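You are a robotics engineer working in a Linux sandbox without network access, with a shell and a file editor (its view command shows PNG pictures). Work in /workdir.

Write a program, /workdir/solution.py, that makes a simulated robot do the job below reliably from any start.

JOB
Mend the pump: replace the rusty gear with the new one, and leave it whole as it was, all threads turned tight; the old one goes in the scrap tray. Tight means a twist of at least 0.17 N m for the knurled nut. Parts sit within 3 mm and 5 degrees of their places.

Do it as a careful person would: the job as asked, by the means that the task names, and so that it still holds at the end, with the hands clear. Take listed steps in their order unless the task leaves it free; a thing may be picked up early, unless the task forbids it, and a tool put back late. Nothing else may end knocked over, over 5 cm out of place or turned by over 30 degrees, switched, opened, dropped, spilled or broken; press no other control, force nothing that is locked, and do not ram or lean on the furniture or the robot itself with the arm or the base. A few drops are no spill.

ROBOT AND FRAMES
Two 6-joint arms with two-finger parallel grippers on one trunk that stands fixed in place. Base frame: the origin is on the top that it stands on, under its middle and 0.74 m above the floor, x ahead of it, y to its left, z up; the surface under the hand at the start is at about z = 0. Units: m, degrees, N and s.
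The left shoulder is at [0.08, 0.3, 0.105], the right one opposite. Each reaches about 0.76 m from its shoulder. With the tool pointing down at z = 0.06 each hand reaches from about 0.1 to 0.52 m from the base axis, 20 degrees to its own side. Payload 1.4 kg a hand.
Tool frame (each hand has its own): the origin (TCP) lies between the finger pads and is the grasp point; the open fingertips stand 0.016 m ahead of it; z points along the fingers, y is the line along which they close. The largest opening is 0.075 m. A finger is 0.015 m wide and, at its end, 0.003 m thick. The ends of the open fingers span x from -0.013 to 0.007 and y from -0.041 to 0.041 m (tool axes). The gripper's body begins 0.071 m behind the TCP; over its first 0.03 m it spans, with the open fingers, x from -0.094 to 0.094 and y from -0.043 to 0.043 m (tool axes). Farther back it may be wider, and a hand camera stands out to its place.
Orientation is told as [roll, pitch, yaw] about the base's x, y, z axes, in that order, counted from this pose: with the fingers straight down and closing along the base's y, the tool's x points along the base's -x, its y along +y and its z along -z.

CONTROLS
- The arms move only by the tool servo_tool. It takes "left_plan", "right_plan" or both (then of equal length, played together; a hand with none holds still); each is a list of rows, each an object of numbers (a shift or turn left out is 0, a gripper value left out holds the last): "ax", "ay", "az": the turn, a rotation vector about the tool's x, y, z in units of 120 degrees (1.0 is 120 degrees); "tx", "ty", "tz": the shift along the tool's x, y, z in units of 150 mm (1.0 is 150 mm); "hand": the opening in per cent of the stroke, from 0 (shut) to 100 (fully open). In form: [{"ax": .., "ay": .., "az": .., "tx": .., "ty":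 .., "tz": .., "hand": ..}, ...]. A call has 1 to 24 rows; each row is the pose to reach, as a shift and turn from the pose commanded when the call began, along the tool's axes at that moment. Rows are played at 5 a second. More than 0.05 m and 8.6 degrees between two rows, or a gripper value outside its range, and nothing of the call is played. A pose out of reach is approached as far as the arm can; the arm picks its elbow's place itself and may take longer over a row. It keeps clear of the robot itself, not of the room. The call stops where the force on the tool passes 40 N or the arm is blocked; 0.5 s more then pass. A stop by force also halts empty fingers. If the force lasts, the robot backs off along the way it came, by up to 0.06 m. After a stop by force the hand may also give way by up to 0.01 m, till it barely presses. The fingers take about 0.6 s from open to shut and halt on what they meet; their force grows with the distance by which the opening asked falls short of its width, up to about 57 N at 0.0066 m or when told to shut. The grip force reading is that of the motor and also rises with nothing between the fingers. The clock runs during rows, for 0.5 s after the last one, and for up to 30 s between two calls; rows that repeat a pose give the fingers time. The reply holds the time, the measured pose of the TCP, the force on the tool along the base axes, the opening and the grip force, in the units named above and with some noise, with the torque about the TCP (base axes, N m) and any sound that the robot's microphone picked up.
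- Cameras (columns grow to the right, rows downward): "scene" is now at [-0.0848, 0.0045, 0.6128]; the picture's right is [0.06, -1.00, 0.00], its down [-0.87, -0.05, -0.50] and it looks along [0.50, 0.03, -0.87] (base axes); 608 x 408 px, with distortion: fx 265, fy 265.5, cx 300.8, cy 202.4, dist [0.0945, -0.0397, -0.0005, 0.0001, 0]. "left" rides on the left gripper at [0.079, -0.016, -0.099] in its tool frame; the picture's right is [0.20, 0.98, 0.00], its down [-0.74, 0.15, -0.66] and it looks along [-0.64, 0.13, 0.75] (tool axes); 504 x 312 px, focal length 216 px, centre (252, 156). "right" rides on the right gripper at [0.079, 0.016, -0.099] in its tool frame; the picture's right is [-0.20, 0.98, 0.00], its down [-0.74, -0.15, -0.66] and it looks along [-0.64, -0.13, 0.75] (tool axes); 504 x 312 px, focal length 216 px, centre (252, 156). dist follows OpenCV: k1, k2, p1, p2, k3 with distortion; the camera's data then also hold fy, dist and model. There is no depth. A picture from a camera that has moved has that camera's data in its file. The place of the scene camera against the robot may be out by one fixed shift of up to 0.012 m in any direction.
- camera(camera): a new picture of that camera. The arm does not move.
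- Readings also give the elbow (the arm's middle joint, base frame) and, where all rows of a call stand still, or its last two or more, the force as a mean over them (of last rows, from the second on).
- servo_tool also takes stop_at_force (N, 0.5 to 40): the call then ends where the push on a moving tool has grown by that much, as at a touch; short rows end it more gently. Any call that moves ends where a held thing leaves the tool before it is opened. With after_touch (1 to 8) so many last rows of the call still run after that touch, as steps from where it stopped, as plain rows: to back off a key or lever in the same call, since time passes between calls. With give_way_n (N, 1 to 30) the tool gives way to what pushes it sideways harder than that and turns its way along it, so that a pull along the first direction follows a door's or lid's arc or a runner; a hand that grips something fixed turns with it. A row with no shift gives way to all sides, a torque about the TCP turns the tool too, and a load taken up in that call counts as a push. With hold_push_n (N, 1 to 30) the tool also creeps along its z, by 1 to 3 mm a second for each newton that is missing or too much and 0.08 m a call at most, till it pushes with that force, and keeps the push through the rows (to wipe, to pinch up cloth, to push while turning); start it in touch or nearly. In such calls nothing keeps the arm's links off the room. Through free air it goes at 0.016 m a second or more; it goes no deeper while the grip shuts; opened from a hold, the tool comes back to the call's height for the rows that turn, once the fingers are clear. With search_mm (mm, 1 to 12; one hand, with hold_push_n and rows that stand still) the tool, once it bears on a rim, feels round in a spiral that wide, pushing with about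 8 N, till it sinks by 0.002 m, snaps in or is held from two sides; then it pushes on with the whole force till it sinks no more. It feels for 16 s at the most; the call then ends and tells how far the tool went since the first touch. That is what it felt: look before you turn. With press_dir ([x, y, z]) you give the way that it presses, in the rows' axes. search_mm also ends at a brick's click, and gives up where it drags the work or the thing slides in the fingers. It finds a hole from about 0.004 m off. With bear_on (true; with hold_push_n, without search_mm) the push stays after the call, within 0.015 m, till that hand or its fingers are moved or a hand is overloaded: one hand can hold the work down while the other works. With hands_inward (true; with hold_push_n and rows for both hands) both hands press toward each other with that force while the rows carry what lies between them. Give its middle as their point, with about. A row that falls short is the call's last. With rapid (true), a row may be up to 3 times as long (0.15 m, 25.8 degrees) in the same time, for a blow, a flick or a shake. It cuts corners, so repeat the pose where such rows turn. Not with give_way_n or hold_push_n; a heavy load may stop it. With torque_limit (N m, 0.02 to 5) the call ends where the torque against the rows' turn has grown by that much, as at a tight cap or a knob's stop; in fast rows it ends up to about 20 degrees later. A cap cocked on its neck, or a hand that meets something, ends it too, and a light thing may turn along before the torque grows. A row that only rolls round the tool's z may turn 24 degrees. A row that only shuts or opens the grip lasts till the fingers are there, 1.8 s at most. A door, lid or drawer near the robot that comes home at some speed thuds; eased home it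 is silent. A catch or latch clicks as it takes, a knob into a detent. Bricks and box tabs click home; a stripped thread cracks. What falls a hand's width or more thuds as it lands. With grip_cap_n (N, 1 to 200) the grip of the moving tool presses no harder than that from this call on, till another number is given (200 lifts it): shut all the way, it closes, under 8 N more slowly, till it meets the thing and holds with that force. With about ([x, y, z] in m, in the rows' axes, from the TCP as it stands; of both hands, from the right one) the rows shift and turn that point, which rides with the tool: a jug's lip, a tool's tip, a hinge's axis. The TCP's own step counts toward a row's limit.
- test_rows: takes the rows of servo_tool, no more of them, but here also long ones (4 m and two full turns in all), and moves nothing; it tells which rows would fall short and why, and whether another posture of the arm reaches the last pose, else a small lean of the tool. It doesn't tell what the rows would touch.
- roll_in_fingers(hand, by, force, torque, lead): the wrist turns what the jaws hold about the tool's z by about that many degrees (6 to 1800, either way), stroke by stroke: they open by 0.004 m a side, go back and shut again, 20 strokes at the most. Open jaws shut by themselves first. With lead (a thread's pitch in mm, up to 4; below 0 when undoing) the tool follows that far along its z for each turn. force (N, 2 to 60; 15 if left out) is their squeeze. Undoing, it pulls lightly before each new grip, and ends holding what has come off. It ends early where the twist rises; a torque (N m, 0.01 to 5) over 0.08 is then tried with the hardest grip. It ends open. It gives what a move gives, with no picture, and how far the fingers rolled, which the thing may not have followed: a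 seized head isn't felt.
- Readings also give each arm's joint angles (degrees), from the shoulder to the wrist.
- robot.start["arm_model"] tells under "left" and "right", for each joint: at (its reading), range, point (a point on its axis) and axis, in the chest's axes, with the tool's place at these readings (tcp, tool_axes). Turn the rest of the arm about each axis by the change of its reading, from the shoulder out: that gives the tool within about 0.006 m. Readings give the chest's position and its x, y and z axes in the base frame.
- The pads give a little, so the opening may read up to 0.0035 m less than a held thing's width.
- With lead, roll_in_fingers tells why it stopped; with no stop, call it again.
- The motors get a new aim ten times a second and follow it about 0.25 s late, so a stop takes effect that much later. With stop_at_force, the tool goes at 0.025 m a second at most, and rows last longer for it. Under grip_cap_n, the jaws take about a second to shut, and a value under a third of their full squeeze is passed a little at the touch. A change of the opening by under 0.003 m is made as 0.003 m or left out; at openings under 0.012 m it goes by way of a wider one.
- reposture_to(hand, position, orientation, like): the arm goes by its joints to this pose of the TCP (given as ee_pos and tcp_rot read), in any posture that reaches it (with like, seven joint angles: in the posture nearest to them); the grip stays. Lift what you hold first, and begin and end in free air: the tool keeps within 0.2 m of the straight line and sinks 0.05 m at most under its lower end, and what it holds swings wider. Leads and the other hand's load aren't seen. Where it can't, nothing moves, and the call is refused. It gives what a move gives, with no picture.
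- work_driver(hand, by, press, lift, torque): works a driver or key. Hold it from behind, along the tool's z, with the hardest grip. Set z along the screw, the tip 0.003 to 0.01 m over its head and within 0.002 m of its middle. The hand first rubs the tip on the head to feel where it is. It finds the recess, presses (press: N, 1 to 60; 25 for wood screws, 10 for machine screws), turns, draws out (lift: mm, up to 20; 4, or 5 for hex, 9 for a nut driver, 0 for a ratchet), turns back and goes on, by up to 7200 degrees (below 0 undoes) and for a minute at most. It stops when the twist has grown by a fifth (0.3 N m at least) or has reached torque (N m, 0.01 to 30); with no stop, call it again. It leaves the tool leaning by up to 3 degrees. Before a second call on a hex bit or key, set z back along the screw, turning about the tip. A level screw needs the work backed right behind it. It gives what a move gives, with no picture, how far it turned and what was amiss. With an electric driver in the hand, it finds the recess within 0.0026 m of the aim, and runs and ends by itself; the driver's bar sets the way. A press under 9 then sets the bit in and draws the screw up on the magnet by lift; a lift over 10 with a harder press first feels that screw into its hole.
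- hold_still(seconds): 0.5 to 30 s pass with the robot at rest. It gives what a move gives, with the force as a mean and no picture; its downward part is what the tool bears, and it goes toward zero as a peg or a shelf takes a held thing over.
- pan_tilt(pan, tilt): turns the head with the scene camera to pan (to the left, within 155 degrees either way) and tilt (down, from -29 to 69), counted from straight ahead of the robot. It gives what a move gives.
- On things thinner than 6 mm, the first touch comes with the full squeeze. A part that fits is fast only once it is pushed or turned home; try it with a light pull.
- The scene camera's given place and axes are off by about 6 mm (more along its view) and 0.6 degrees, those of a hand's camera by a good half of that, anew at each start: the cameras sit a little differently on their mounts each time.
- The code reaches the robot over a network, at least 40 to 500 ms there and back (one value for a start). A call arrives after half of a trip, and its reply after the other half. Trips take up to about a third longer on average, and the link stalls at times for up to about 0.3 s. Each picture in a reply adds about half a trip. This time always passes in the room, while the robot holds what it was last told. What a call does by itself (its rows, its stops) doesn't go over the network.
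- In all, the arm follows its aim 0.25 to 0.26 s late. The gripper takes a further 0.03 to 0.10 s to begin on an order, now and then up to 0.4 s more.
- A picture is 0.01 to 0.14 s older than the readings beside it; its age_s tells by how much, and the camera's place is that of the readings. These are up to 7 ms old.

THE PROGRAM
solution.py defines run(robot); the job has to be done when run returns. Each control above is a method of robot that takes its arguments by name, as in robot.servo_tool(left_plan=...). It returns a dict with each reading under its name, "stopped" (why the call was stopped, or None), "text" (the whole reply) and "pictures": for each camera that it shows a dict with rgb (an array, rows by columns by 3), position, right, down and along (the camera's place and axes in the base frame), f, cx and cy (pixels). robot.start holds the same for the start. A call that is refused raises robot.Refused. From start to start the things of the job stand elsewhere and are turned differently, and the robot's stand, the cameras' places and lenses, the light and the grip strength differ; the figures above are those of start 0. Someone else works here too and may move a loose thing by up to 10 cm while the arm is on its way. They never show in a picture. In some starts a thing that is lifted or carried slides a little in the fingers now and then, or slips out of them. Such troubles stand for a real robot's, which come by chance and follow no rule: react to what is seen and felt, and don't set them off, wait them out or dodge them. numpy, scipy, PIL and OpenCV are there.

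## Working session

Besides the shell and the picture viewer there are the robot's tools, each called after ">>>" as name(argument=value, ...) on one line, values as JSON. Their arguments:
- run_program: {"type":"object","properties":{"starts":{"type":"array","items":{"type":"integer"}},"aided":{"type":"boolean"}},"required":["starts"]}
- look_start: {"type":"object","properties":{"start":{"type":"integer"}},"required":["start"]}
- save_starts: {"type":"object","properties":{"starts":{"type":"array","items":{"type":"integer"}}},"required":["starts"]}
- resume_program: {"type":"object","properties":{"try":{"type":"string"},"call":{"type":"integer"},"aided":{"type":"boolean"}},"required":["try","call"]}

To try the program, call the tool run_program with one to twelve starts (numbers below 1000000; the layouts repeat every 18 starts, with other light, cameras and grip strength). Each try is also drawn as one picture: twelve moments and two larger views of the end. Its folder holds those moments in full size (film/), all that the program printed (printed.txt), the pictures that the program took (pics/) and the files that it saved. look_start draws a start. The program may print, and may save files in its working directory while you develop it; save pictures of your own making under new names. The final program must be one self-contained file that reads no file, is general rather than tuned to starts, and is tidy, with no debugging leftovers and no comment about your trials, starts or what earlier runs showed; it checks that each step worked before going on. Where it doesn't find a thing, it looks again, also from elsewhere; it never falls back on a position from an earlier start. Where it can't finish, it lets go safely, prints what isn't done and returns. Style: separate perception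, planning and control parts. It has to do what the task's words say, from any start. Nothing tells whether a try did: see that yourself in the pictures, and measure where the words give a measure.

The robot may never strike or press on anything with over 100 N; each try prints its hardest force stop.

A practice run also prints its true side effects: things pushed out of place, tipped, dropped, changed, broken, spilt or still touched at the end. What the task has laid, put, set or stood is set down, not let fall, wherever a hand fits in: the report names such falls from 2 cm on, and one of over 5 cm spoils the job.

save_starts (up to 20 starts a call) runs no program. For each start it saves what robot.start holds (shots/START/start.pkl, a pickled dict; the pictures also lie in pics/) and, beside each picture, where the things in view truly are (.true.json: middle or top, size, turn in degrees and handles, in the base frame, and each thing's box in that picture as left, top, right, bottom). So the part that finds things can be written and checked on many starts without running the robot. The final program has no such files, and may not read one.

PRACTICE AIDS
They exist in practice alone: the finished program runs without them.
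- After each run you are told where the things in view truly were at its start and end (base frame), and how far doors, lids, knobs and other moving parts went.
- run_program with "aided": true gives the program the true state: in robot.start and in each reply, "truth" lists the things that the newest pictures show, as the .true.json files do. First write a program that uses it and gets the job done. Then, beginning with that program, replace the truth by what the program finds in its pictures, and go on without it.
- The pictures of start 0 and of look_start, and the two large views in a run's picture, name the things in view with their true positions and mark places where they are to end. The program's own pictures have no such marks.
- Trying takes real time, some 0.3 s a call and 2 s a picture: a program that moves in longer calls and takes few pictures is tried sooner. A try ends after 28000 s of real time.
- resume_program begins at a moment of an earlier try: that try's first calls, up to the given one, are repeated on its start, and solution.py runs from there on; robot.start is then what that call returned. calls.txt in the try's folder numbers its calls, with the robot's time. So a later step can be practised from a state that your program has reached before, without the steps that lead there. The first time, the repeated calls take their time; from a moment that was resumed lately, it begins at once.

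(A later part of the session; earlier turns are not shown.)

```bash
cd /workdir && cat src/d_z_lying.py src/e_arm.py
```

```text
# ======================================================================================
# Perception: finding a part that has fallen and may lie any way up, on anything
# ======================================================================================

def attitudes(part):
    """Poses about the part's middle that coarsely cover all the ways it may lie."""
    if part.is_round:
        phases = np.arange(3 if part.period else 1) * part.period / 3
        turns = [turn(UP * azimuth) @ turn([tilt, 0, 0]) @ turn(UP * phase)
                 for tilt in np.arange(0, 91 if part.two_faced else 181, 18) * DEG
                 for azimuth in np.linspace(0, 360 * DEG, int(18 * np.sin(tilt)) + 1, endpoint=False) for phase in phases]
    else:
        rolls = (0, 30, -30, 60, -60, 90) + (() if part.two_faced else (-90, 125, -125, 160, -160))
        leans = np.array([(0, roll, 0) for roll in rolls] + [(pitch, 0, 0) for pitch in (22, -22, 45, -45)]) * DEG
        turns = [turn(UP * yaw) @ turn(lean) for lean in leans for yaw in np.arange(0, part.period - 1e-6, 10 * DEG)]
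    return [pose(rotation=rotation) @ pose(-part.middle) for rotation in turns]


def unexplained(view, bodies):
    """1 for the pixels that lie neither on the hand nor on an edge of a known body (these are in the camera)."""
    known = cv2.dilate(view.silhouette(view.blockers), np.ones((7, 7), np.uint8))
    for shape, T in bodies:
        index = view.visible(shape, T, [body for body in bodies if body[0] is not shape])
        ends = [view.project(apply(T, shape.points[index] + side * shape.steps[index])) for side in (-0.5, 0.5)]
        cv2.polylines(known, np.round(np.stack(ends, 1)).astype(np.int32), False, 1, 4)
    return 1 - known


def merit(view, part, T, others=(), chance=0.15):
    """The length of the part's outline (T is in the camera) that has edges under it beyond what chance gives."""
    index = view.visible(part.marked, T, others)
    if len(index) < 8:
        return 0.0
    _, pixels, normals, weights = view.outline(part.marked, T, index)
    lengths = weights / part.marked.weights[index] * norm(T[:3, 3]) / view.focal[0]
    return (view.match(pixels, normals, 0.8)[1] - chance) @ lengths


def likely_poses(view, part, point, count):
    """The best (merit, pose) of the part with its middle near this point, by one picture."""
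    guesses = [inv(view.place) @ pose(point) @ attitude for attitude in attitudes(part)]
    pixels = int((9 * MM + 0.35 * part.radius) * view.focal[0] / norm(point - view.place[:3, 3])) + 2
    hits = [(score, k, shift) for k, T in enumerate(guesses) for score, shift in view.sweep(part.marked, T, pixels, (), 1.5, 1)]
    fits = []
    for _, k, shift in sorted(hits, key=lambda hit: -hit[0])[:3 * count]:
        T = view.swung(guesses[k], shift, part.middle)
        T, _ = view.fit(part.shape, T, T @ pose(part.middle), np.r_[[8 * MM] * 3, [12 * DEG] * 3],
                        spreads=(2.5, 2, 1.5, 1, 0.7, 0.7))
        fits.append((merit(view, part, T), view.place @ T))
    return sorted(fits, key=lambda fit: -fit[0])[:count]


def gaps(points, bodies):
    """How far each point is from the bench and these bodies."""
    return np.min([points[:, 2]] + [shape.distances(apply(inv(place), points)) for shape, place in bodies], 0)


def unrest(part, T, supports, walls):
    """A length that grows as a part in this pose would hang in the air, be sunk in something or topple."""
    points = apply(T, part.shape.skin)
    below = gaps(points, supports)
    around = np.minimum(below, gaps(points, walls))
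    feet = cv2.convexHull((points[around < max(around.min(), 0) + 3 * MM, :2] / MM).astype(np.float32))
    overhang = -cv2.pointPolygonTest(feet, (points.mean(0)[:2] / MM).tolist(), True) * MM
    return 3 * max(0.0, max(below.min(), -around.min()) - 4.5 * MM) + np.clip(overhang, 0, 10 * MM)


def fit_together(views, part, T):
    """Fits the part to several pictures at once."""
    shape, backs = part.shape, [inv(view.place) for view in views]
    damping = np.diag(np.r_[[4 * MM] * 3, [8 * DEG] * 3] ** -2.0)
    for spread in (3.5, 2.5, 1.8, 1.3):
        shown = [view.visible(shape, back @ T) for view, back in zip(views, backs)]
        for _ in range(3):
            frame = pose(apply(T, part.middle))
            stiffness, force = map(sum, zip(*(view.pull(shape, back @ T, index, back @ frame, spread)
                                              for view, back, index in zip(views, backs, shown))))
            T = frame @ twist_pose(np.linalg.solve(stiffness + damping, force)) @ inv(frame) @ T
    return T


def follow_up(view, part, bodies):
    """Pose and score of a part that lies, any way up, very near its known place."""
    expected, others = inv(view.place) @ part.place, in_camera(view, bodies)

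    def fitter(T, shift):
        T = view.swung(T, shift, part.middle)
        return view.fit(part.shape, T, pose(apply(T, part.middle)), np.r_[[2.5 * MM] * 3, [2 * DEG] * 3], others)

    T, score = view.search(part.shape, [expected], 9, fitter, others, tries=2)
    return view.place @ T, score


class Hunt:
    """The latest pictures taken in search of one part, and what they tell together."""

    def __init__(self, part, bench):
        self.part, self.bench, self.supports, self.walls = part, bench, bench.supports(part), bench.walls()
        if bench.tray.place is not None:
            self.supports.append((TRAY_FLOOR, bench.tray.place))
        self.views = []
        self.ruled_out = [apply(other.place, other.middle) for other in bench.loose_parts(part)]
        if part.is_round:
            mounted = [apply(other.seat, other.middle) for other in (*bench.nuts, bench.sprocket) if other.mounted]
            self.ruled_out += list(apply(bench.pump.place, [(0, SHAFT_Y * MM, 40 * MM), *mounted]))
        self.ruled_out += [first for first, second in itertools.combinations(part.misses, 2) if norm(first - second) < 8 * MM]

    def add(self, view):
        """Takes in a picture, and maps what no known body accounts for in it: edges that run all ways, or, as a flat
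        part has few of them, its tint."""
        part, pump = self.part, self.bench.pump
        view.others = in_camera(view, self.bench.bodies(part))
        if part.is_round:
            xx, yy, xy = cv2.GaussianBlur(view.grain * unexplained(view, view.others)[..., None], (0, 0), 7).transpose(2, 0, 1)
            view.oddness = xx + yy - np.hypot(xx - yy, 2 * xy)
        else:
            alike = view.others[:1] if norm(part.tint - pump.tint) < 0.1 else []
            tinted = likeness(view.colours, part.tint) * (1 - view.silhouette(view.blockers + alike))
            view.oddness = cv2.GaussianBlur(tinted, (0, 0), 14)
        self.views = self.views[-5:] + [view]

    @staticmethod
    def shows(view, point):
        seen = apply(inv(view.place), [point + UP * 6 * MM])
        return (0.03 < seen[0, 2] and norm(seen) < 0.42 and view.inside(view.project(seen), 10)[0]
                and not view.hidden(seen, view.blockers + view.others, -3 * MM)[0])

    def showing(self, point):
        """The pictures that show this point, the nearest last."""
        return sorted((view for view in self.views if self.shows(view, point)), key=lambda view: -norm(view.place[:3, 3] - point))

    def has_room(self, point):
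        """Whether the part's middle can be at this point."""
        return (-5 * MM < gaps(point[None], self.supports)[0] < self.part.radius + 7 * MM and gaps(point[None], self.walls)[0] > 0
                and all(norm(point - other) > 16 * MM for other in self.ruled_out))

    def odd_points(self, view):
        """Points behind the odd spots of a picture at which a small thing could lie."""
        eye = view.place[:3, 3]
        rows, columns = np.nonzero((view.oddness >= cv2.dilate(view.oddness, np.ones((15, 15)))) & (view.oddness > 0.12))
        points = [eye + ray * (z - eye[2]) / ray[2] for ray in view.rays(np.c_[columns, rows]) @ view.place[:3, :3].T
                  for z in np.array([12, 24, 38, 55, 70, 85]) * MM if ray[2] < -0.2]
        return [point for point in points if self.has_room(point) and self.shows(view, point)]

    def oddness(self, point):
        values = [view.sample(view.oddness, view.project(apply(inv(view.place), [point])))[0] for view in self.showing(point)]
        return np.exp(np.mean(np.log(np.maximum(values + [0.1], 0.02))))

    def leads(self, count):
        """Points where the part's middle may be, the likeliest first. The cover's tint does not stand out on the pump."""
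        points = sorted((point for view in self.views[-3:] for point in self.odd_points(view)), key=self.oddness, reverse=True)
        if self.part is self.bench.cover:
            points[1:1] = apply(self.bench.pump.place, np.array([(0, 0, 75), (45, 0, 35), (-45, 0, 35)]) * MM)
        chosen, apart = [], max(20 * MM, 0.5 * self.part.radius)
        for point in points:
            if all(norm(point - other) > apart for other in self.ruled_out + chosen):
                chosen.append(point)
        return chosen[:count]

    def joint_merit(self, views, T, chance=0.15):
        """The mean merit of a pose in pictures whose own places are a little out, less its unrest."""
        part, merits = self.part, []
        for view in views:
            seen = inv(view.place) @ T
            pixels = int(3 * MM * view.focal[0] / norm(seen[:3, 3])) + 1
            for _, shift in view.sweep(part.marked, seen, pixels, view.others, count=1):
                seen = view.swung(seen, shift, part.middle)
            seen, _ = view.fit(part.shape, seen, seen @ pose(part.middle), np.r_[[0.7 * MM] * 3, [1 * DEG] * 3], view.others,
                               spreads=(1.2, 0.8))
            merits.append(merit(view, part, seen, view.others, chance))
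        return np.mean(merits) - unrest(part, T, self.supports, self.walls)

    def worth(self, views, T):
        """Over 1 where the pictures leave no doubt that the part is in this pose."""
        part = self.part
        tints = [tint for view in views if (tint := view.tint_of(part.shape, inv(view.place) @ T)) is not None]
        if not tints or not self.has_room(apply(T, part.middle)):
            return 0.0
        return self.joint_merit(views, T) / part.evidence * (1 if norm(np.median(tints, 0) - part.tint) < 0.21 else 0.4)

    def identify(self, point):
        """Worth and pose of the part near this point."""
        part, views = self.part, self.showing(point)[-3:]
        poses = [fit_together(views, part, T) for view in views for _, T in likely_poses(view, part, point, 14 // len(views))]
        poses = [T for T in poses if self.has_room(apply(T, part.middle))]
        if not poses:
            return 0.0, pose(point)
        poses.sort(key=lambda T: -self.joint_merit(views, T))
        if part.two_faced:
            T = poses[0] if poses[0][2, 2] > 0 else poses[0] @ part.turned_over
        else:
            rivals = [fit_together(views, part, T @ spin(yaw) @ part.turned_over) for T in poses[:2] for yaw in (0, np.pi)]
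            T = max(poses[:2] + rivals, key=lambda T: self.joint_merit(views, T, 0.35))
        return self.worth(views, T), T


# ======================================================================================
# Planning: the arm's kinematics, and how its true pose differs from its readings
# ======================================================================================

JOINTS = [0, 1, 3, 4, 5, 6]


class Chain:
    def __init__(self, start, side):
        model, chest = start['arm_model'][side], np.array(start['chest position'])
        self.zero = np.array(model['at'])[JOINTS] * DEG
        self.limits = np.array(model['range'])[JOINTS] * DEG
        self.points = np.array(model['point'])[JOINTS] + chest
        self.axes = unit(np.array(model['axis'])[JOINTS])
        self.tool = pose(model['tcp'] + chest, Rotation.from_matrix(np.array(model['tool_axes']).T).as_matrix())
        self.foot = self.points[0, :2]

    def solve(self, angles):
        """The tool's pose and the Jacobian at these joint angles."""
        T, points, axes = np.eye(4), np.empty((6, 3)), np.empty((6, 3))
        for k in range(6):
            points[k], axes[k] = apply(T, self.points[k]), T[:3, :3] @ self.axes[k]
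            rotation = turn(self.axes[k] * (angles[k] - self.zero[k]))
            T = T @ pose(self.points[k] - rotation @ self.points[k], rotation)
        T = T @ self.tool
        return T, np.vstack([np.cross(axes, T[:3, 3] - points).T, axes.T])

    def forward(self, angles):
        return self.solve(angles)[0]

    def inverse(self, T, near):
        """Joint angles for a pose, or None where it is out of reach."""
        angles = np.array(near, float)
        for _ in range(30):
            now, jacobian = self.solve(angles)
            error = gap(now, T)
            if np.abs(error).max() < 2e-6:
                return angles
            step = np.linalg.solve(jacobian.T @ jacobian + 1e-7 * np.eye(6), jacobian.T @ error)
            angles += step * min(1, 0.35 / np.abs(step).max())
        return None

    def bearing(self, point):
        x, y = np.asarray(point)[:2] - self.foot
        return np.arctan2(y, x)

    def usual(self, T):
        """Rough joint angles for a pose with the tool more or less down."""
        bearing = self.bearing(T[:3, 3])
        angles = self.zero.copy()
        angles[0] += (bearing - self.bearing(self.tool[:3, 3])) * np.sign(self.axes[0, 2])
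        angles[5] += wrap(heading(T) - heading(self.tool) - bearing) * np.sign(self.axes[5, 2])
        return angles

    def leaned(self, T, angle, about=None):
        """The pose with the fingers swung away from the shoulder."""
        about = T[:3, 3] if about is None else about
        bearing = self.bearing(about)
        swing = pose(about, turn(angle * np.array([np.sin(bearing), -np.cos(bearing), 0])))
        return swing @ pose(-about) @ T

    def room(self, angles):
        """How far the nearest joint is from the end of its range."""
        return -np.inf if angles is None else min((angles - self.limits[:, 0]).min(), (self.limits[:, 1] - angles).min())


class Calibration:
    """Joint offsets, the first joint's backlash and the camera's mount, from sightings of things that stand still."""
    NOISE = np.r_[[0.7 * MM] * 3, [0.2 * DEG] * 3]
    DOUBT = np.r_[[2.2 * DEG] * 6, 0.1 * DEG, [0.25 * MM] * 3, [0.35 * DEG] * 3]
    USUAL = np.r_[np.zeros(6), 0.17 * DEG, np.zeros(6)]

    def __init__(self, chain, mount):
        self.chain, self.rough_mount = chain, mount
        self.values = self.USUAL.copy()
        self.sightings, self.marks = [], {}

    def offsets(self, slack, values=None):
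        values = self.values if values is None else values
        return values[:6] + np.r_[slack * values[6], np.zeros(5)]

    def mount(self, values=None):
        values = self.values if values is None else values
        return twist_pose(values[7:13]) @ self.rough_mount

    def add(self, name, rough, doubt, angles, slack, seen):
        """Takes in that a thing, standing level on the bench near `rough`, was `seen` at this pose in the camera."""
        self.marks.setdefault(name, (rough, np.asarray(doubt)))
        self.sightings.append((name, angles, slack, seen))
        names = list(self.marks)
        doubt = np.concatenate([self.DOUBT] + [self.marks[n][1] for n in names])
        usual = np.r_[self.USUAL, np.zeros(3 * len(names))]

        def place(values, name):
            x, y, yaw = values[13 + 3 * names.index(name):][:3]
            return moved(self.marks[name][0], (x, y, 0), (0, 0, yaw))

        def misfit(values):
            rows = [gap(place(values, n), self.chain.forward(a + self.offsets(s, values)) @ self.mount(values) @ T)
                    / self.NOISE for n, a, s, T in self.sightings]
            return np.concatenate(rows + [(values - usual) / doubt])

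        values = np.r_[self.values, np.zeros(3 * len(names))]
        for _ in range(3):
            now = misfit(values)
            slopes = np.array([(misfit(values + step) - now) / 1e-6 for step in np.eye(len(values)) * 1e-6]).T
            values = values - np.linalg.lstsq(slopes, now, rcond=None)[0]
        self.values = values[:13]
        return place(values, name)


class Friction:
    """How far each joint trails its aim: a sag that drifts with posture and load, and a friction either way."""

    def __init__(self):
        self.state = np.array([[0, -0.2, 0, 0.05, 0, 0], [0.3, 0.75, 0.72, 0.6, 0.42, 0.38]]).T * DEG
        self.spread = np.tile(np.diag([0.2 * DEG, 0.15 * DEG]) ** 2, (6, 1, 1))

    def lag(self, way):
        return self.state[:, 0] + way * self.state[:, 1]

    def learn(self, way, lag):
        for k in np.flatnonzero(way):
            spread, row = self.spread[k] + np.diag([0.07 * DEG, 0.015 * DEG]) ** 2, np.array([1, way[k]])
            gain = spread @ row / (row @ spread @ row + (0.16 * DEG) ** 2)
            self.state[k] += gain * np.clip(lag[k] - row @ self.state[k], -0.5 * DEG, 0.5 * DEG)
            self.spread[k] = spread - np.outer(gain, row @ spread)
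```

```bash
cd /workdir && cat src/f_hand.py src/g_plan.py
```

```text
# ======================================================================================
# Control: one hand
# ======================================================================================

class Trouble(Exception):
    """A step that did not work."""


STROKE = 75 * MM


class Hand:
    """Moves in true poses: it allows for the readings' errors and for the joints' friction."""

    def __init__(self, robot, side):
        self.robot, self.side = robot, side
        self.chain, self.friction = Chain(robot.start, side), Friction()
        self.angles, self.slack = None, 0.0
        self.take(robot.start)
        self.aim, self.aim_known = self.angles.copy(), True
        view = View(robot.start['pictures'][side])
        self.wood = view.wood
        self.calibration = Calibration(self.chain, find_mount(view, read_pose(robot.start, side), self.opening))

    # ---- readings

    def take(self, reply):
        self.reply = reply
        rough = np.array(reply[self.side + '_joint angles'])[JOINTS] * DEG
        now, jacobian = self.chain.solve(rough)
        scale = 1 / np.r_[[0.04 * MM] * 3, [0.04 * DEG] * 9]
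        misfit = np.r_[gap(now, read_pose(reply, self.side)), np.zeros(6)]
        angles = rough + np.linalg.lstsq(np.vstack([jacobian, np.eye(6)]) * scale[:, None], misfit * scale, rcond=None)[0]
        if self.angles is not None:
            self.slack = float(np.clip(self.slack - (angles[0] - self.angles[0]) / (0.17 * DEG), -1, 1))
        self.angles = angles
        self.opening = reply[self.side + '_opening']
        self.squeezes = reply[self.side + '_finger_force'] > 12 and self.opening > 1 * MM
        self.force = np.array(reply[self.side + '_force'])
        self.moment = np.array(reply[self.side + '_moment'])

    @property
    def pose(self):
        return self.chain.forward(self.angles + self.calibration.offsets(self.slack))

    @property
    def shape(self):
        return gripper_shape(round(self.opening * 2000) / 2000)

    def look(self):
        view = View(self.robot.camera(camera=self.side)['pictures'][self.side], self.wood)
        mount = self.calibration.mount()
        view.tool, view.place = inv(mount), self.pose @ mount
        view.blockers = [(self.shape, view.tool)]
        return view

    # ---- reach

    def motor_angles(self, T, near=None):
        offsets = self.calibration.offsets(0)
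        angles = self.chain.inverse(T, self.chain.usual(T) if near is None else near + offsets)
        return None if angles is None else angles - offsets

    def pose_at(self, angles):
        return self.chain.forward(angles + self.calibration.offsets(0))

    def reaches(self, T, margin=1.5 * DEG):
        return self.chain.room(self.motor_angles(T)) > margin

    def eased(self, T, about=None, margin=1.2 * DEG):
        """Joint angles for the pose, the tool leaning outward as far as the reach demands; None where that won't do."""
        angles = None
        for lean in np.arange(0, 56, 1.5) * DEG:
            angles = self.motor_angles(self.chain.leaned(T, lean, about), angles)
            if self.chain.room(angles) > margin:
                return angles
        return None

    def clears_body(self, T):
        """Near the mast or an arm's foot, asks the robot whether it would go to this pose."""
        if all(norm(T[:2, 3] - column) > 0.19 for column in COLUMNS):
            return True
        reply = self.robot.test_rows(**{self.side + '_plan': [self.row(self.motor_angles(T))]})
        return 'would meet' not in reply['text']

    # ---- motion

    def row(self, aim):
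        step = inv(self.chain.forward(self.aim)) @ self.chain.forward(aim)
        values = np.r_[step[:3, 3] / 0.15, turn_vector(step[:3, :3]) / (120 * DEG)]
        return dict(zip(('tx', 'ty', 'tz', 'ax', 'ay', 'az'), map(float, values)))

    def send(self, aims, openings=None, **options):
        """Plays rows that aim the motors at these joint angles; `openings` maps a row's number to the fingers'
        opening from there on. True if all rows were played."""
        limits = np.array([0.045, 8 * DEG]) * (3 if options.get('rapid') else 1)
        rows, last = [], self.aim
        for number, aim in enumerate(aims):
            step = gap(self.chain.forward(last), self.chain.forward(aim))
            count = int(max(np.array([norm(step[:3]), norm(step[3:])]) / limits)) + 1
            rows += [(last + (aim - last) * (k + 1) / count, (openings or {}).get(number)) for k in range(count)]
            last = aim
        for first in range(0, len(rows), 24):
            plan = []
            for aim, opening in rows[first:first + 24]:
                plan.append(self.row(aim))
                if opening is not None:
                    plan[-1]['hand'] = float(np.clip(100 * opening / STROKE, 0, 100))
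            self.take(self.robot.servo_tool(**{self.side + '_plan': plan}, **options))
            if self.reply['stopped'] or 'out of reach' in self.reply['text']:
                log('STOP', brief(self.reply))  #dev
                self.aim, self.aim_known = self.angles.copy(), False
                return False
            self.aim = np.array(aim)
        return True

    def find_aim(self):
        """After a stop it is not known where the motors aim; in free air this sets it anew."""
        if not self.aim_known:
            T = self.chain.forward(self.angles)
            turned = Rotation.from_matrix(T[:3, :3] @ TOOL_DOWN).as_euler('xyz', degrees=True)
            aim = self.angles.copy()
            try:
                self.take(self.robot.reposture_to(hand=self.side, position=T[:3, 3].tolist(), orientation=turned.tolist(),
                                                  like=list(self.reply[self.side + '_joint angles'])))
                self.aim, self.aim_known = aim, not self.reply['stopped']
            except self.robot.Refused:
                pass

    def lead(self, path, free):
        """Aims that run ahead of a path of joint angles by what the friction holds back, and each joint's last run."""
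        aims, aim, at, run = [], self.aim.copy(), self.angles.copy(), np.zeros(6)
        backlash = self.calibration.values[6]
        link = at[0] + self.slack * backlash
        for angles in path:
            angles = angles.copy()
            if abs(angles[0] - link) > 0.03 * DEG:
                angles[0], link = angles[0] + np.sign(angles[0] - link) * backlash, angles[0]
            else:
                angles[0] = at[0]
            step = np.where(np.abs(angles - at) > 0.03 * DEG, angles - at, 0)
            way = np.sign(step)
            lag = self.friction.lag(way)
            if free and norm(path[-1] - self.angles) < 3 * DEG:
                lag = lag + way * np.clip(way * (aim - at - lag), 0, 0.25 * DEG)
            aim = np.where(way, angles + lag, aim)
            run = np.where(way * run < 0, 0, run) + step
            at = at + step
            aims.append(np.clip(aim, self.chain.limits[:, 0] + 0.1 * DEG, self.chain.limits[:, 1] - 0.1 * DEG))
        return aims, run

    def follow(self, path, openings=None, free=True, **options):
        """Moves through these joint angles, in free air or in touch with something. False if it was stopped."""
        aims, run = self.lead(path + path[-1:], free)
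        whole = self.send(aims, openings, **options)
        if whole and free and self.aim_known:
            self.friction.learn(np.sign(run) * (np.abs(run) > 0.4 * DEG), self.aim - self.angles)
        return whole

    def line(self, start, target, speed, ease=False):
        """Joint angles, row by row, along a straight line (speed in m a second)."""
        change, path = gap(start, target), []
        count = int(np.ceil(5 * max(norm(change[:3]) / speed, norm(change[3:]) / (35 * DEG), 0.01)))
        for share in np.arange(1, count + 1) / count:
            T = moved(start, change[:3] * share, change[3:] * share)
            path.append(self.eased(T) if ease else self.motor_angles(T, path[-1] if path else None))
            if self.chain.room(path[-1]) < -3 * DEG:
                raise Trouble('a pose is out of reach')
        return path

    def go(self, target, speed=0.05, free=True, ease=False, opening=None):
        return self.follow(self.line(self.pose, target, speed, ease), None if opening is None else {0: opening}, free)

    def settle(self, target, within=0.5 * MM, tries=4, point=(0, 0, 0)):
        """Creeps up to a pose until this point of the tool is so near its place, seen from above."""
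        for _ in range(tries):
            error = gap(self.pose @ pose(point), target @ pose(point))
            if norm(error[:3] * (1, 1, 0.3)) < within and norm(error[3:]) < 0.5 * DEG:
                break
            self.go(target, 0.04)
        log('   settled', mmdeg(gap(self.pose @ pose(point), target @ pose(point))), _)  #dev

    def relax(self):
        """Stops pushing, and stays where it is."""
        self.send([self.angles + self.friction.lag(0)] * 2)

    def grip(self, opening, force=200):
        self.send([self.aim] * 2, {0: opening}, grip_cap_n=force)


# ======================================================================================
# Planning: routes, grips and free spots
# ======================================================================================

HOVER = 21 * MM         # from a grip back to where the fingertips are clear of the part
SHALLOWEST = 14.6 * MM  # how far ahead of the TCP the fingers can still hold something

Grip = namedtuple('Grip', 'tool pinch opening')


def clearance(movers, bodies, limit):
    """About how near the moving (shape, pose) pairs come to the standing ones, `limit` at most."""
    for shape, T in movers:
        for other, place in bodies:
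            between = inv(place) @ T
            limit = other.distance(apply(between, shape.skin), limit)
            limit = shape.distance(apply(inv(between), other.skin), limit)
    return limit


def lowest(movers):
    return min(apply(T, shape.corners)[:, 2].min() for shape, T in movers)


def gripper_at(tool, opening):
    return [(gripper_shape(round(opening, 3)), tool)]


def distance_to(thing, points):
    """From points (x, y) to the thing's footprint."""
    corners = apply(inv(level(thing.place)) @ thing.place, thing.shape.corners)[:, :2]
    local = (np.asarray(points) - thing.place[:2, 3]) @ spin(yaw_of(thing.place))[:2, :2]
    return np.linalg.norm(np.maximum(0, np.maximum(corners.min(0) - local, local - corners.max(0))), axis=-1)


def above(T, height):
    """The pose raised to this height, and moved out of the nooks at the mast and the arms' feet."""
    outward = sum(unit(away) * max(0, 0.15 - norm(away)) for away in T[:2, 3] - COLUMNS)
    return moved(T, (*outward, max(0, height - T[2, 3])))


def lean_of(hold):
    """The angle between the fingers and the downward axis of a part that is held so."""
    return np.pi - tilt_of(hold)


class Planner:
    MARGIN = 11 * MM        # kept from everything on the way
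    CRUISE = 42 * MM        # the hand and its load stay this far above the bench, over what may have been moved there

    def __init__(self, hand, bench):
        self.hand, self.bench = hand, bench

    def route(self, target, load, opening):
        """Joint angles, row by row, that lead up, across and down to the target."""
        hand, here = self.hand, self.hand.pose
        carried = gripper_at(np.eye(4), max(opening, hand.opening)) + load
        bodies = self.bench.bodies()
        floor = self.CRUISE if norm((target - here)[:2, 3]) > 25 * MM else 5 * MM
        pace = np.array([0.03, 7 * DEG]) if load else np.array([0.045, 16 * DEG])

        def is_clear(angles, margin):
            movers = [(shape, hand.pose_at(angles) @ T) for shape, T in carried]
            return lowest(movers) > floor and clearance(movers, bodies, margin) >= margin

        margins = (2.5 * self.MARGIN,) * any(part.is_lost for part in self.bench.parts) + (self.MARGIN, 3 * MM)
        for margin, height in itertools.product(margins, np.arange(0.03, 0.21, 0.008)):
            tops = above(here, height), above(target, height)
            first, last = (hand.eased(T) for T in tops)
            if first is None or last is None or not is_clear(first, margin) or not is_clear(last, margin):
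                continue
            change = gap(*tops)
            count = int(max(norm(change[:3]) / pace[0], np.abs(last - first).max() / pace[1], norm(change[3:]) / pace[1])) + 1
            if all(is_clear(angles, margin) for angles in np.linspace(first, last, 2 * count + 3)[1:-1]):
                even = np.linspace(0, 1, int(1.3 * count) + 2)
                across = [first + (last - first) * share for share in (1 - np.cos(np.pi * even)) / 4 + even / 2]
                up, down = ([] if is_near(*ends, 1 * MM, np.pi) else hand.line(*ends, 0.07, ease=True)
                            for ends in ((here, tops[0]), (tops[1], target)))
                return up + across + across[-1:] * bool(down) + down
        raise Trouble('there is no clear way for the hand')

    def is_free(self, tool, opening, without, margin):
        """Whether the gripper fits in at this pose."""
        movers = gripper_at(tool, opening)
        return (lowest(movers) > -6 * MM and min(apply(tool, loft.rings)[..., 2].min() for loft in PALM) > 10 * MM
                and clearance(movers, self.bench.bodies(without), margin) >= margin)

    def viewpoint(self, point, side=0, distance=0.11):
        """A pose from which the hand's camera sees what is round this point, from so many degrees to one side; None if
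        there is none."""
        hand, chain = self.hand, self.hand.chain
        leans = (-45, -25) if norm(point[:2] - chain.foot) < 0.17 else (0, 30)
        for lean, farther, turned in itertools.product(leans, (0, 0.03, 0.06), (0, -20, 20, -45, 45, -90, 90)):
            tool = chain.leaned(pointing_down(point, chain.bearing(point) + (side + turned) * DEG), lean * DEG)
            angles = hand.eased(tool @ pose([0.02, 0, -distance - farther]), point, 3 * DEG)
            if angles is not None:
                tool = hand.pose_at(angles)
                if self.is_free(tool, STROKE, None, self.MARGIN + 3 * MM) and hand.clears_body(tool):
                    return tool
        return None

    def over_pump(self, turned, height, back):
        """A pose for looking at the whole pump."""
        centre = self.bench.pump.place[:3, 3] * (1, 1, 0)
        return pointing_down(centre + UP * height, self.hand.chain.bearing(centre) + turned * DEG) @ pose([back, 0, 0])

    # ---- at the pump

    def mounted_grip(self, part, pinch, pitches=(0,)):
        """The grip, in the pump's frame, that takes a mounted part, with the first of these pitches that will do."""
        hand, point = self.hand, apply(part.seat, pinch.point) + UP * part.rise
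        turns = (0, 180, 30, -30, 150, -150, 60, -60) if part.is_round else (0, 180)
        for pitch, turned in itertools.product(pitches, turns):
            tool = backed(pointing_down(point, part.approach + turned * DEG, pitch * DEG), pinch.depth)
            T = self.bench.pump.place @ tool
            if (hand.reaches(T, 4 * DEG) and hand.reaches(moved(T, UP * (part.mouth - part.seat[2, 3] - part.rise + 4 * MM)))
                    and all(self.is_free(backed(T, back), pinch.snug, part, 1 * MM) for back in (0, HOVER))):
                return Grip(tool, pinch, pinch.snug)
        raise Trouble(f'the {part.name} is out of reach')

    def seating(self, part, pinch, hold, approach):
        """The pose in the pump's frame in which the part, held so, can be put in with the tool's heading nearest to
        `approach`. None if it cannot be put in with this hold."""
        hand, pump = self.hand, self.bench.pump.place
        if lean_of(hold) > 5 * DEG or pinch.width != part.pinch.width or (not part.period and norm(hold[:2, 3]) > 3.5 * MM):
            return None
        seats = [part.seat @ spin(k * part.key) for k in range(round(360 * DEG / part.key))]
        for seat in sorted(seats, key=lambda seat: abs(wrap(heading(seat @ inv(hold)) - approach))):
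            tool = pump @ seat @ inv(hold)
            if (hand.reaches(tool, 4 * DEG) and hand.reaches(moved(tool, UP * (part.mouth - seat[2, 3] + 5 * MM)))
                    and self.is_free(moved(tool, UP * 1.5 * MM), pinch.snug, part, 1.5 * MM)):
                return seat
        return None

    def stroke(self, centre, low, high):
        """The widest range of headings, half a turn at most, through which the tool can turn about a stud."""
        hand = self.hand
        yaws = hand.chain.bearing(centre[:3, 3]) - yaw_of(centre) + np.arange(-110, 111, 10) * DEG
        good = [all(hand.reaches(centre @ pointing_down(UP * z, yaw)) for z in (low, high)) for yaw in yaws]
        for span in range(18, 2, -1):
            firsts = [k for k in range(len(yaws) - span) if all(good[k:k + span + 1])]
            if firsts:
                first = firsts[len(firsts) // 2]
                return yaws[first], yaws[first + span]
        raise Trouble('the hand cannot turn at the nut')

    # ---- taking a loose part

    def pinch_poses(self, part):
        """(cost, lean, pinch, tool pose with the TCP at the pinch's point) for all the ways to close the fingers on the
        part as it lies. The less they lean against its axis, the more nearly upright it can be set down."""
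        place, down = part.place, -part.place[:3, 2]
        wanted = yaw_of(place) + part.approach if part.key > 100 * DEG else self.hand.chain.bearing(place[:3, 3])
        yaws = np.arctan2(-place[2, 0], place[2, 1]) + np.arange(0, 360, 15) * DEG if part.is_round else np.array([0, np.pi])
        for rank, pinch in enumerate(part.pinches):
            lines = np.array([UP, -UP]) if pinch.axis == 'z' else np.c_[np.cos(yaws), np.sin(yaws), 0 * yaws]
            for line in lines @ place[:3, :3].T:
                if abs(line[2]) > np.sin(50 * DEG):
                    continue
                ahead = unit(line * line[2] - UP)
                square = pose(apply(place, pinch.point), np.c_[np.cross(line, ahead), line, ahead])
                best = round(np.clip(np.arctan2(down @ square[:3, 0], down @ ahead) / DEG, -45, 45))
                for pitch in np.unique([best, 0, 12, -12, 24, -24, 33, -33, 41, -41, 47, -47]) * DEG:
                    tool = square @ pose(rotation=turn([0, pitch, 0]))
                    lean = angle_between(tool[:3, 2], down)
                    lean = min(lean, np.pi - lean) if part.two_faced else lean
                    slant = 0.6 * abs(np.arcsin(line[2])) + 0.15 * abs(pitch)
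                    yield lean + slant + 6 * DEG * rank + 0.05 * abs(wrap(heading(tool) - wanted)), lean, pinch, tool

    def fitted_grip(self, part, pinch, tool, opening, margin):
        """The grip with the fingers as deep as there is room for them; None if there is no room or no reach. At the
        edges of a flat part they may press on the bench, and hold with their corners when they lean."""
        hand, bottom = self.hand, lowest([(part.shape, part.place)])
        floor, shallowest = (bottom if bottom < 5 * MM else 0) + 0.3 * MM, SHALLOWEST
        if pinch.axis == 'x' and not part.is_round:
            floor, shallowest = floor - 2 * MM, shallowest + 4 * MM * norm(np.cross(tool[:3, 2], part.place[:3, 2]))
        deepest = max(pinch.depth, (floor - lowest(gripper_at(tool, pinch.width + 4 * MM))) / -tool[2, 2])
        if deepest > shallowest or not hand.reaches(backed(tool, deepest), 3 * DEG):
            return None
        for depth in np.linspace(deepest, shallowest, 3):
            T = backed(tool, depth)
            if (clearance(gripper_at(T, pinch.width + 4 * MM), [(part.shape, part.place)], 1 * MM) > 0
                    and self.is_free(moved(T, UP * margin), opening, part, margin)
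                    and self.is_free(moved(T, UP * margin), pinch.width, part, 1 * MM)):
                way_in = all(self.is_free(backed(T, back), opening, part, 1 * MM) for back in np.array([0.5, 1, 2]) * HOVER)
                return Grip(T, pinch, opening) if way_in and hand.reaches(backed(T, HOVER)) and hand.clears_body(T) else None
        return None

    def grips(self, part, most_lean=np.pi):
        """The grips in which the hand can take the part where it lies; the handiest first."""
        options = [(cost + extra * DEG, pinch, tool, opening, margin * MM)
                   for cost, lean, pinch, tool in self.pinch_poses(part) if lean <= most_lean
                   for extra, opening, margin in ((0, pinch.wide, 5), (20, pinch.wide, 1), (30, pinch.snug, 1))]
        options.sort(key=lambda option: option[0])
        return filter(None, (self.fitted_grip(part, *option[1:]) for option in options))

    def best_grip(self, part, for_pump):
        """For the pump, that is one in which the part can be put in, if there is any."""
        suited = (grip for grip in (self.grips(part, 4 * DEG) if for_pump else ())
                  if self.seating(part, grip.pinch, inv(grip.tool) @ part.place, part.approach) is not None)
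        for grip in itertools.islice(itertools.chain(suited, self.grips(part)), 15):
            with suppress(Trouble):
                self.route(backed(grip.tool, 2 * HOVER), [], grip.opening)
                return grip
        raise Trouble(f'the hand cannot get at the {part.name}')

    # ---- setting a part down

    def free_spots(self, part, space):
        """Points (x, y) on the bench with so much space round the part; the nearest to the pump first."""
        bench = self.bench
        points = GRID[::4, ::4].reshape(-1, 2)
        things = [thing for thing in (bench.pump, bench.leaflet, *bench.loose_things(part)) if thing.place is not None]
        room = np.min([distance_to(thing, points) for thing in things]
                      + [np.linalg.norm(points - point, axis=1) for point in bench.shunned], 0)
        reach = np.linalg.norm(points - self.hand.chain.foot, axis=1)
        good = (room > part.radius + 24 * MM) & (reach > 0.2) & (reach < 0.39) & (points[:, 0] > 0.13 + part.radius)
        cost = np.linalg.norm(points - bench.pump.place[:2, 3], axis=1) + 0.5 * points[:, 0]
        cost += 5 * np.maximum(0, part.radius + space - room)
        return points[good][np.argsort(cost[good])]

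    def rest_slots(self, part):
        bench = self.bench
        if part.is_round or bench.rest.place is None:
            return []
        slots = sorted((bench.rest.place @ pose([x, 0, bench.rest.height]) for x in (-0.04, 0.04)), key=lambda T: T[0, 3])
        return [T @ spin(yaw) for T in slots for yaw in (0, np.pi)
                if all(distance_to(other, T[:2, 3]) > 0.04 for other in bench.loose_parts(part))
                and all(norm(point - T[:2, 3]) > 0.03 for point in bench.shunned)]

    def bench_places(self, part, pinch, hold):
        """Poses in which the part or a fingertip touches the bench: as nearly upright as the wrist may allow and turned
        as in the pump, or else on its side so that the wrist can lean farther the next time."""
        fingers, lean = inv(hold)[:3, 2], lean_of(hold)
        azimuth = np.arctan2(fingers[1], fingers[0])
        spots = self.free_spots(part, 24 * MM if lean < 25 * DEG else 70 * MM)[:48:3]
        for tilt in np.arange(max(0, lean - 48 * DEG), lean + 1 * DEG, 6 * DEG):
            tipped = pose(rotation=turn(tilt * np.array([-np.sin(azimuth), np.cos(azimuth), 0]))) @ pose(-part.middle)
            height = -lowest([(part.shape, tipped)] + gripper_at(tipped @ inv(hold), pinch.snug))
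            for x, y in spots:
                if lean < 25 * DEG:
                    yaws = yaw_of(self.bench.pump.place) + np.array([0, 45, -45, 90, -90, 135, -135, 180]) * DEG
                else:
                    yaws = self.hand.chain.bearing((x, y)) - azimuth + np.array([90, -90, 60, -60, 30, -30, 0]) * DEG
                yield from (pose([x, y, height]) @ spin(yaw) @ tipped for yaw in yaws)

    def parking(self, part, pinch, hold):
        """Where to put the part for the time being, and whether that is on the ribbed rest."""
        hand, slots = self.hand, self.rest_slots(part) if lean_of(hold) < 25 * DEG else []
        for number, place in enumerate(itertools.chain(slots, self.bench_places(part, pinch, hold))):
            tool = place @ inv(hold)
            if (self.is_free(moved(tool, UP * 2 * MM), pinch.wide, part, 3 * MM) and hand.reaches(tool, 4 * DEG)
                    and hand.reaches(moved(tool, UP * 0.025)) and self.is_free(backed(tool, HOVER), pinch.wide, part, 3 * MM)
                    and hand.clears_body(tool)):
                return place, number < len(slots)
        raise Trouble(f'there is no room to put the {part.name} down')

    def into_tray(self, part, pinch, hold):
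        """The tool pose that sets the part on the tray's floor, leaning as little as the reach allows."""
        hand, tray = self.hand, self.bench.tray
        points = [apply(tray.place, [x, y, 0.004]) for x in (-0.03, 0, 0.03) for y in (-0.015, 0, 0.015)]
        points.sort(key=lambda point: norm(point[:2] - hand.chain.foot))
        for lean, point, turned in itertools.product(np.arange(0, 61, 4) * DEG, points[:5], (60, 90, 30, 0, -30, -60)):
            tool = hand.chain.leaned(pointing_down(point, hand.chain.bearing(point) + turned * DEG), lean)
            bottom = lowest([(part.shape, tool @ hold)] + gripper_at(tool, pinch.snug))
            tool = moved(tool, np.r_[(point - apply(tool @ hold, part.middle))[:2], point[2] - bottom])
            if (hand.reaches(tool, 3 * DEG) and hand.reaches(moved(tool, UP * 0.045))
                    and self.is_free(tool, pinch.wide, part, 8 * MM) and hand.clears_body(tool)):
                return tool
        raise Trouble('the scrap tray is out of reach')
```

```bash
cd /workdir && cat src/h1_carrier.py src/h2_scout.py
```

```text
# ======================================================================================
# Control: moving the working hand with its load
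# ======================================================================================

class Slipped(Trouble):
    """The held part has left the fingers."""


GOOD_FIT = 0.33         # the least score at which the pump or a held part counts as seen


class Carrier:
    """Moves the working hand, and keeps track of what it holds."""

    def __init__(self, robot):
        self.robot, self.bench = robot, Bench()
        self.hand, self.idle = Hand(robot, 'left'), Hand(robot, 'right')
        self.planner = Planner(self.hand, self.bench)
        self.held = self.pinch = None   # the part in the hand, and how the fingers have it
        self.hold = self.grasp = None   # its pose in the tool frame: as last seen, and as it was taken or has slid

    def look(self):
        """A picture of the hand's camera; it also tells how the held part sits in the fingers."""
        view = self.hand.look()
        if self.held:
            hold, score = fit_in_hand(view, self.held, self.grasp)
            if score > GOOD_FIT:
                self.hold = hold
                if not is_near(self.grasp, hold, 2.5 * MM, 3.5 * DEG):
                    self.grasp = hold
            view.blockers.append((self.held.shape, view.tool @ self.hold))
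            check_held(self, view)  #dev
        return view

    def check_hold(self):
        part = self.held
        if part and self.hand.opening < 0.55 * self.pinch.width - 2 * MM:
            log('SLIPPED', part.name, self.hand.opening, (self.hand.pose @ self.hold)[:3, 3] / MM, brief(self.hand.reply))  #dev
            part.lose(self.hand.pose @ self.hold)
            self.held = None
            raise Slipped(f'the {part.name} slipped from the fingers')

    def move(self, target, speed=0.05, free=True, ease=False):
        whole = self.hand.go(target, speed, free, ease)
        self.check_hold()
        return whole

    def lift(self, height):
        self.move(moved(self.hand.pose, UP * height), 0.035, ease=True)

    def withdraw(self, distance=HOVER):
        self.move(backed(self.hand.pose, distance), ease=True)

    def travel(self, target, opening=None):
        """Goes over everything to a pose in free air."""
        hand, load = self.hand, [(self.held.shape, self.hold)] if self.held else []
        path = self.planner.route(target, load, hand.opening if opening is None else opening)
        inject(self, path)  #dev
        whole = hand.follow(path, None if opening is None else {min(2, len(path) - 1): opening}, rapid=not load)
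        self.check_hold()
        if not whole:
            self.back_off()
            raise Trouble('the hand was stopped on its way')
        hand.find_aim()
        log('travelled', len(path), 'rows', mmdeg(gap(hand.pose, target)))  #dev

    def lower(self, tool, beyond=14 * MM):
        """Goes down to a pose, and so far beyond it, until something bears the load. Returns the height over the pose."""
        hand = self.hand
        height = goal = (hand.pose - tool)[2, 3]
        while goal > -beyond and height < goal + (7 if goal > 0 else 3) * MM:
            goal = max(goal - 14 * MM, -3.5 * MM) if goal > 0 else goal - 4 * MM
            self.move(moved(tool, UP * goal), 0.025, free=False, ease=True)
            height = (hand.pose - tool)[2, 3]
        log('lowered', mmdeg(gap(tool, hand.pose)), hand.force, goal / MM)  #dev
        return height

    def close_on(self, part, place, grip):
        """Shuts the fingers on a part that is in this pose."""
        hand = self.hand
        if not hand.squeezes:
            hand.grip(0)
        log('closed on', part.name, hand.opening / MM, hand.reply[hand.side + '_finger_force'])  #dev
        if not grip.pinch.fits(hand.opening):
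            if not part.mounted:
                part.misses.append(apply(place, part.middle))
                part.lose(place)
            hand.grip(grip.opening)
            raise Trouble(f'the fingers missed the {part.name}')
        hold = inv(hand.pose) @ place
        hold[1, 3] -= apply(hold, grip.pinch.point)[1]
        self.take(part, grip.pinch, hold @ part.turned_over if part.two_faced and hold[2, 2] > 0 else hold)

    def take(self, part, pinch, hold):
        self.held, self.pinch, self.hold, self.grasp = part, pinch, hold, hold
        part.place = None

    def release(self, opening):
        """Stops pushing and opens the fingers. Returns where the part is left."""
        self.hand.relax()
        self.check_hold()
        place, self.held = self.hand.pose @ self.hold, None
        self.hand.grip(opening)
        return place

    def back_off(self):
        """Ends whatever the hand was at and brings it into free air; a part that is on its pins stays there."""
        hand = self.hand
        hand.relax()
        if self.held and self.held.mounted:
            self.held = None
        if hand.squeezes and not self.held:
            hand.grip(hand.opening + 10 * MM)
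        if hand.pose[2, 3] < 0.125:
            (self.lift if self.held else self.withdraw)(HOVER)
        hand.find_aim()


# ======================================================================================
# Control: going to look
# ======================================================================================

class Scout(Carrier):
    """Takes the cameras to where things may be, and notes on the bench what they show."""
    PUMP_VIEWS = ((20, 0.14, 0.02), (-60, 0.13, 0.02), (85, 0.122, 0), (0, 0.11, 0.09), (-15, 0.122, 0),
                  (50, 0.13, 0.04), (-40, 0.13, 0.04))

    def visit(self, viewpoint):
        """Goes to a pose to look from. False if there is no way there."""
        try:
            if viewpoint is not None:
                self.travel(viewpoint, None if self.held else STROKE)
            return viewpoint is not None
        except Slipped:
            raise
        except Trouble:
            return False

    # ---- getting to know the bench

    def head_views(self, first=None):
        """Pictures of the head's camera, from one direction after the other."""
        if first is not None:
            yield View(first)
        for pan, tilt in ((0, 58), (28, 55), (-28, 55)):
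            self.robot.pan_tilt(pan=pan, tilt=tilt)
            yield View(self.robot.camera(camera='scene')['pictures']['scene'])

    def survey(self):
        """Finds the pump and what stands round it, picks the hand to work with and takes the other one away."""
        bench = self.bench
        bench.robot = [(robot_shape(self.robot.start, ('left', 'right')), np.eye(4))]
        for view in self.head_views(self.robot.start['pictures']['scene']):
            if bench.leaflet.place is None:
                bench.leaflet.place = find_leaflet([view])
            for thing in (bench.pump, bench.tray, bench.rest):
                found = discover(view, thing, bench.bodies(), count=3) if thing.place is None else []
                if found and found[0][1] > GOOD_FIT:
                    thing.place = level(found[0][0], 0.0)
                    log('survey', thing.name, found[0][1], thing.place[:2, 3] / MM, yaw_of(thing.place) / DEG)  #dev
            if all(thing.place is not None for thing in (bench.pump, bench.tray, bench.rest)):
                break
        if bench.pump.place is None:
            raise Trouble('the pump is not to be seen')
        bench.new_gear.leads = list(hints(view, bench.new_gear, bench.bodies(), 5))
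        if bench.pump.place[1, 3] * FOOT_Y[self.hand.side] < 0:
            self.hand, self.idle = self.idle, self.hand
            self.planner = Planner(self.hand, bench)
        y = FOOT_Y[self.idle.side]
        self.idle.go(pointing_down([0.25, 1.45 * y, 0.125], np.sign(y) * 35 * DEG), 0.15, ease=True)
        bench.robot = [(robot_shape(self.idle.reply, [self.idle.side]), np.eye(4))]

    def calibrate(self):
        """Looks at the pump from several sides to learn where the hand and its camera truly are."""
        hand, bench, pump = self.hand, self.bench, self.bench.pump
        rough, sightings = pump.place, []
        for values in self.PUMP_VIEWS:
            if len(sightings) == 5 or not self.visit(self.planner.over_pump(*values)):
                continue
            view, shape = hand.look(), bench.pump_shape()
            T, score = fit_afresh(view, shape, pump.place)
            if not hand.calibration.sightings:
                other, better = fit_afresh(view, shape, pump.place @ spin(np.pi))
                if better > max(score, 0.45):
                    T, score, rough = other, better, rough @ spin(np.pi)
            log('calibrate', score, mmdeg(gap(pump.place, view.place @ T)))  #dev
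            if score > 0.45:
                pump.place = hand.calibration.add('pump', rough, (0.01, 0.01, 2 * DEG), hand.angles, hand.slack, T)
                sightings.append((view, T))
                log('   cal', hand.calibration.values[:7] / DEG, pump.place[:2, 3] / MM, yaw_of(pump.place) / DEG)  #dev
        if len(hand.calibration.sightings) < 3:
            raise Trouble("the hand's camera does not make out the pump")
        bench.pump_mean = pump.place
        for thing in (bench.tray, bench.rest, bench.leaflet):
            if thing.place is not None:
                thing.place = moved(thing.place, (pump.place - rough)[:3, 3])
        for view, T in sightings:
            view.place = pump.place @ inv(T)
        self.refine_leaflet([view for view, _ in sightings])

    def refine_leaflet(self, views):
        """The hand's camera tells better where the leaflet's foot runs, but does not see its ends."""
        leaflet, foot = self.bench.leaflet, find_leaflet(views)
        if leaflet.place is None:
            leaflet.place = foot
        elif foot is not None and abs((inv(foot) @ leaflet.place)[0, 3]) < 0.05:
            leaflet.place = foot @ pose([0, (inv(foot) @ leaflet.place)[1, 3], 0])
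        log('leaflet', None if leaflet.place is None else np.r_[leaflet.place[:2, 3] / MM, yaw_of(leaflet.place) / DEG], foot is not None)  #dev

    # ---- at the pump

    def fit_pump(self, view):
        """Pose (in the camera) and score of the pump, as far from its known place as the readings may be out."""
        expected = inv(view.place) @ self.bench.pump_mean
        return view.fit(self.bench.pump_shape(), expected, view.tool, np.r_[[1.5 * MM] * 3, [0.4 * DEG] * 3])

    def sight_pump(self):
        """Renews the pump's place against the hand's. Returns the picture."""
        bench, view = self.bench, self.look()
        T, score = self.fit_pump(view)
        if score < 0.42:
            T, score = max((T, score), fit_afresh(view, bench.pump_shape(), bench.pump_mean), key=lambda fit: fit[1])
        log('   pump', score, mmdeg(gap(bench.pump_mean, view.place @ T)))  #dev
        if score < GOOD_FIT:
            raise Trouble('the pump is not where it was')
        bench.pump.place = view.place @ T
        return view

    def is_on_pins(self, part):
        """Looks whether the part is on its pins, and notes how far above its seat."""
        rise, tilt, score = rise_on_pump(self.sight_pump(), part, self.bench)
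        log('   rise', part.name, rise / MM, tilt / DEG, score, truth_of(self, part))  #dev
        if score < min(part.good_fit, 0.4) or tilt > 8 * DEG:
            return False
        part.mount(rise, tilt)
        return True

    def take_stock(self, part):
        """Finds out what has become of a part after something has gone wrong with it."""
        seat = self.bench.pump_mean @ part.seat
        if part.mounted or (part.is_lost and norm((part.last_place - seat)[:2, 3]) < 25 * MM):
            for side in (0, -50):
                if self.visit(self.planner.viewpoint(apply(seat, part.middle), side, 0.055)) and self.is_on_pins(part):
                    return
            if part.mounted:
                part.lose(seat)
        if part.place is None or part.fallen:
            self.seek(part)

    # ---- on the bench

    def spot(self, thing, view=None):
        """Looks for a loose thing in one picture, first where it was. True if it is there."""
        view = view or self.look()
        if thing.fallen:
            place, score = follow_up(view, thing, self.bench.bodies(thing))
        else:
            place, score = find_upright(view, thing, self.bench)
        log('   spot', thing.name, 'fallen' * thing.fallen, score, None if place is None else np.r_[place[:3, 3] / MM, yaw_of(place) / DEG, tilt_of(place) / DEG],  #dev
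            None if place is None or thing.place is None else mmdeg(gap(thing.place, place)), truth_of(self, thing))  #dev
        if score < thing.good_fit * (0.7 if thing.fallen else 1):
            return False
        thing.put_at(place if thing.place is None else thing.turned_like(place, thing.place))
        return True

    def search_points(self, thing, centre):
        """Points (x, y) to look at: where the head's camera sees something like the thing, and then all over the bench."""
        robot = (robot_shape(self.hand.reply, ('left', 'right')), np.eye(4))
        yield from hints(next(self.head_views()), thing, self.bench.bodies(thing) + [robot], 3)
        points = GRID[:-40:35, 45:-20:40].reshape(-1, 2)
        yield from points[np.argsort(np.linalg.norm(points - centre[:2], axis=1))]

    def seek(self, thing):
        """Finds a loose thing: standing where it was or may be, or else a part in whatever way it lies."""
        last = self.bench.pump.place if thing.place is None else thing.place
        if not thing.fallen:
            known = thing.leads if thing.place is None else [last[:2, 3]]
            count = 6 if isinstance(thing, Part) and thing.place is not None else None
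            for point in itertools.islice(itertools.chain(known, self.search_points(thing, last[:3, 3])), count):
                if self.visit(self.planner.viewpoint(np.r_[point, 0])) and self.spot(thing):
                    return
        if isinstance(thing, Part):
            if not thing.is_lost:
                thing.lose(last)
            if self.hunt(thing):
                return
        raise Trouble(f'the {thing.name} is not to be found')

    def hunting_grounds(self, part):
        """Groups of viewpoints: where the part was lost, round the pump, and then farther and farther afield."""
        planner = self.planner
        below = np.r_[part.last_place[:2, 3], 0.02]
        yield [planner.viewpoint(below, side, 0.1) for side in (-45, 45)]
        yield [planner.over_pump(turned, 0.13, 0.02) for turned in (85, 0, -80)]
        for point in self.search_points(part, below):
            yield [planner.viewpoint(np.r_[point, 0], side) for side in (-35, 35)]

    def gather(self, hunt, viewpoints):
        """Adds pictures from these poses to a hunt. False if none could be taken."""
        pump, taken = self.bench.pump, False
        pump.place = self.bench.pump_mean
        for _ in filter(self.visit, viewpoints):
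            view = self.look()
            T, score = self.fit_pump(view)
            if score > 0.42:
                view.place = pump.place @ inv(T)
            hunt.add(view)
            taken = True
            log('   hunt view', score, truth_of(self, hunt.part))  #dev
        return taken

    def hunt(self, part, rounds=None):
        """Finds a lost part, which may lie any way up and on anything; when all else has been searched, a doubtful find
        will do. True if it is found."""
        hunt, doubtful = Hunt(part, self.bench), []
        for number, viewpoints in enumerate(itertools.islice(self.hunting_grounds(part), rounds)):
            leads = hunt.leads(4 if number < 2 else 2) if self.gather(hunt, viewpoints) else []
            for worth, place in sorted(map(hunt.identify, leads), key=lambda found: -found[0]):
                middle = apply(place, part.middle)
                log('   lead', number, worth, middle / MM, tilt_of(place) / DEG)  #dev
                if worth < 0.6 or not hunt.has_room(middle):
                    continue
                if self.gather(hunt, [self.planner.viewpoint(middle, side, 0.055 + part.radius) for side in (-40, 40)]):
                    worth, place = hunt.identify(middle)
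                    log('   CLOSE', part.name, worth, apply(place, part.middle) / MM, tilt_of(place) / DEG, yaw_of(place) / DEG)  #dev
                    if worth > 1:
                        self.bench.adopt(part, place)
                        return True
                if worth > 0.6 and rounds is None:
                    doubtful.append((min(worth, 1), place))
                hunt.ruled_out.append(middle)
        if doubtful:
            self.bench.adopt(part, max(doubtful, key=lambda found: found[0])[1])
        return bool(doubtful)
```

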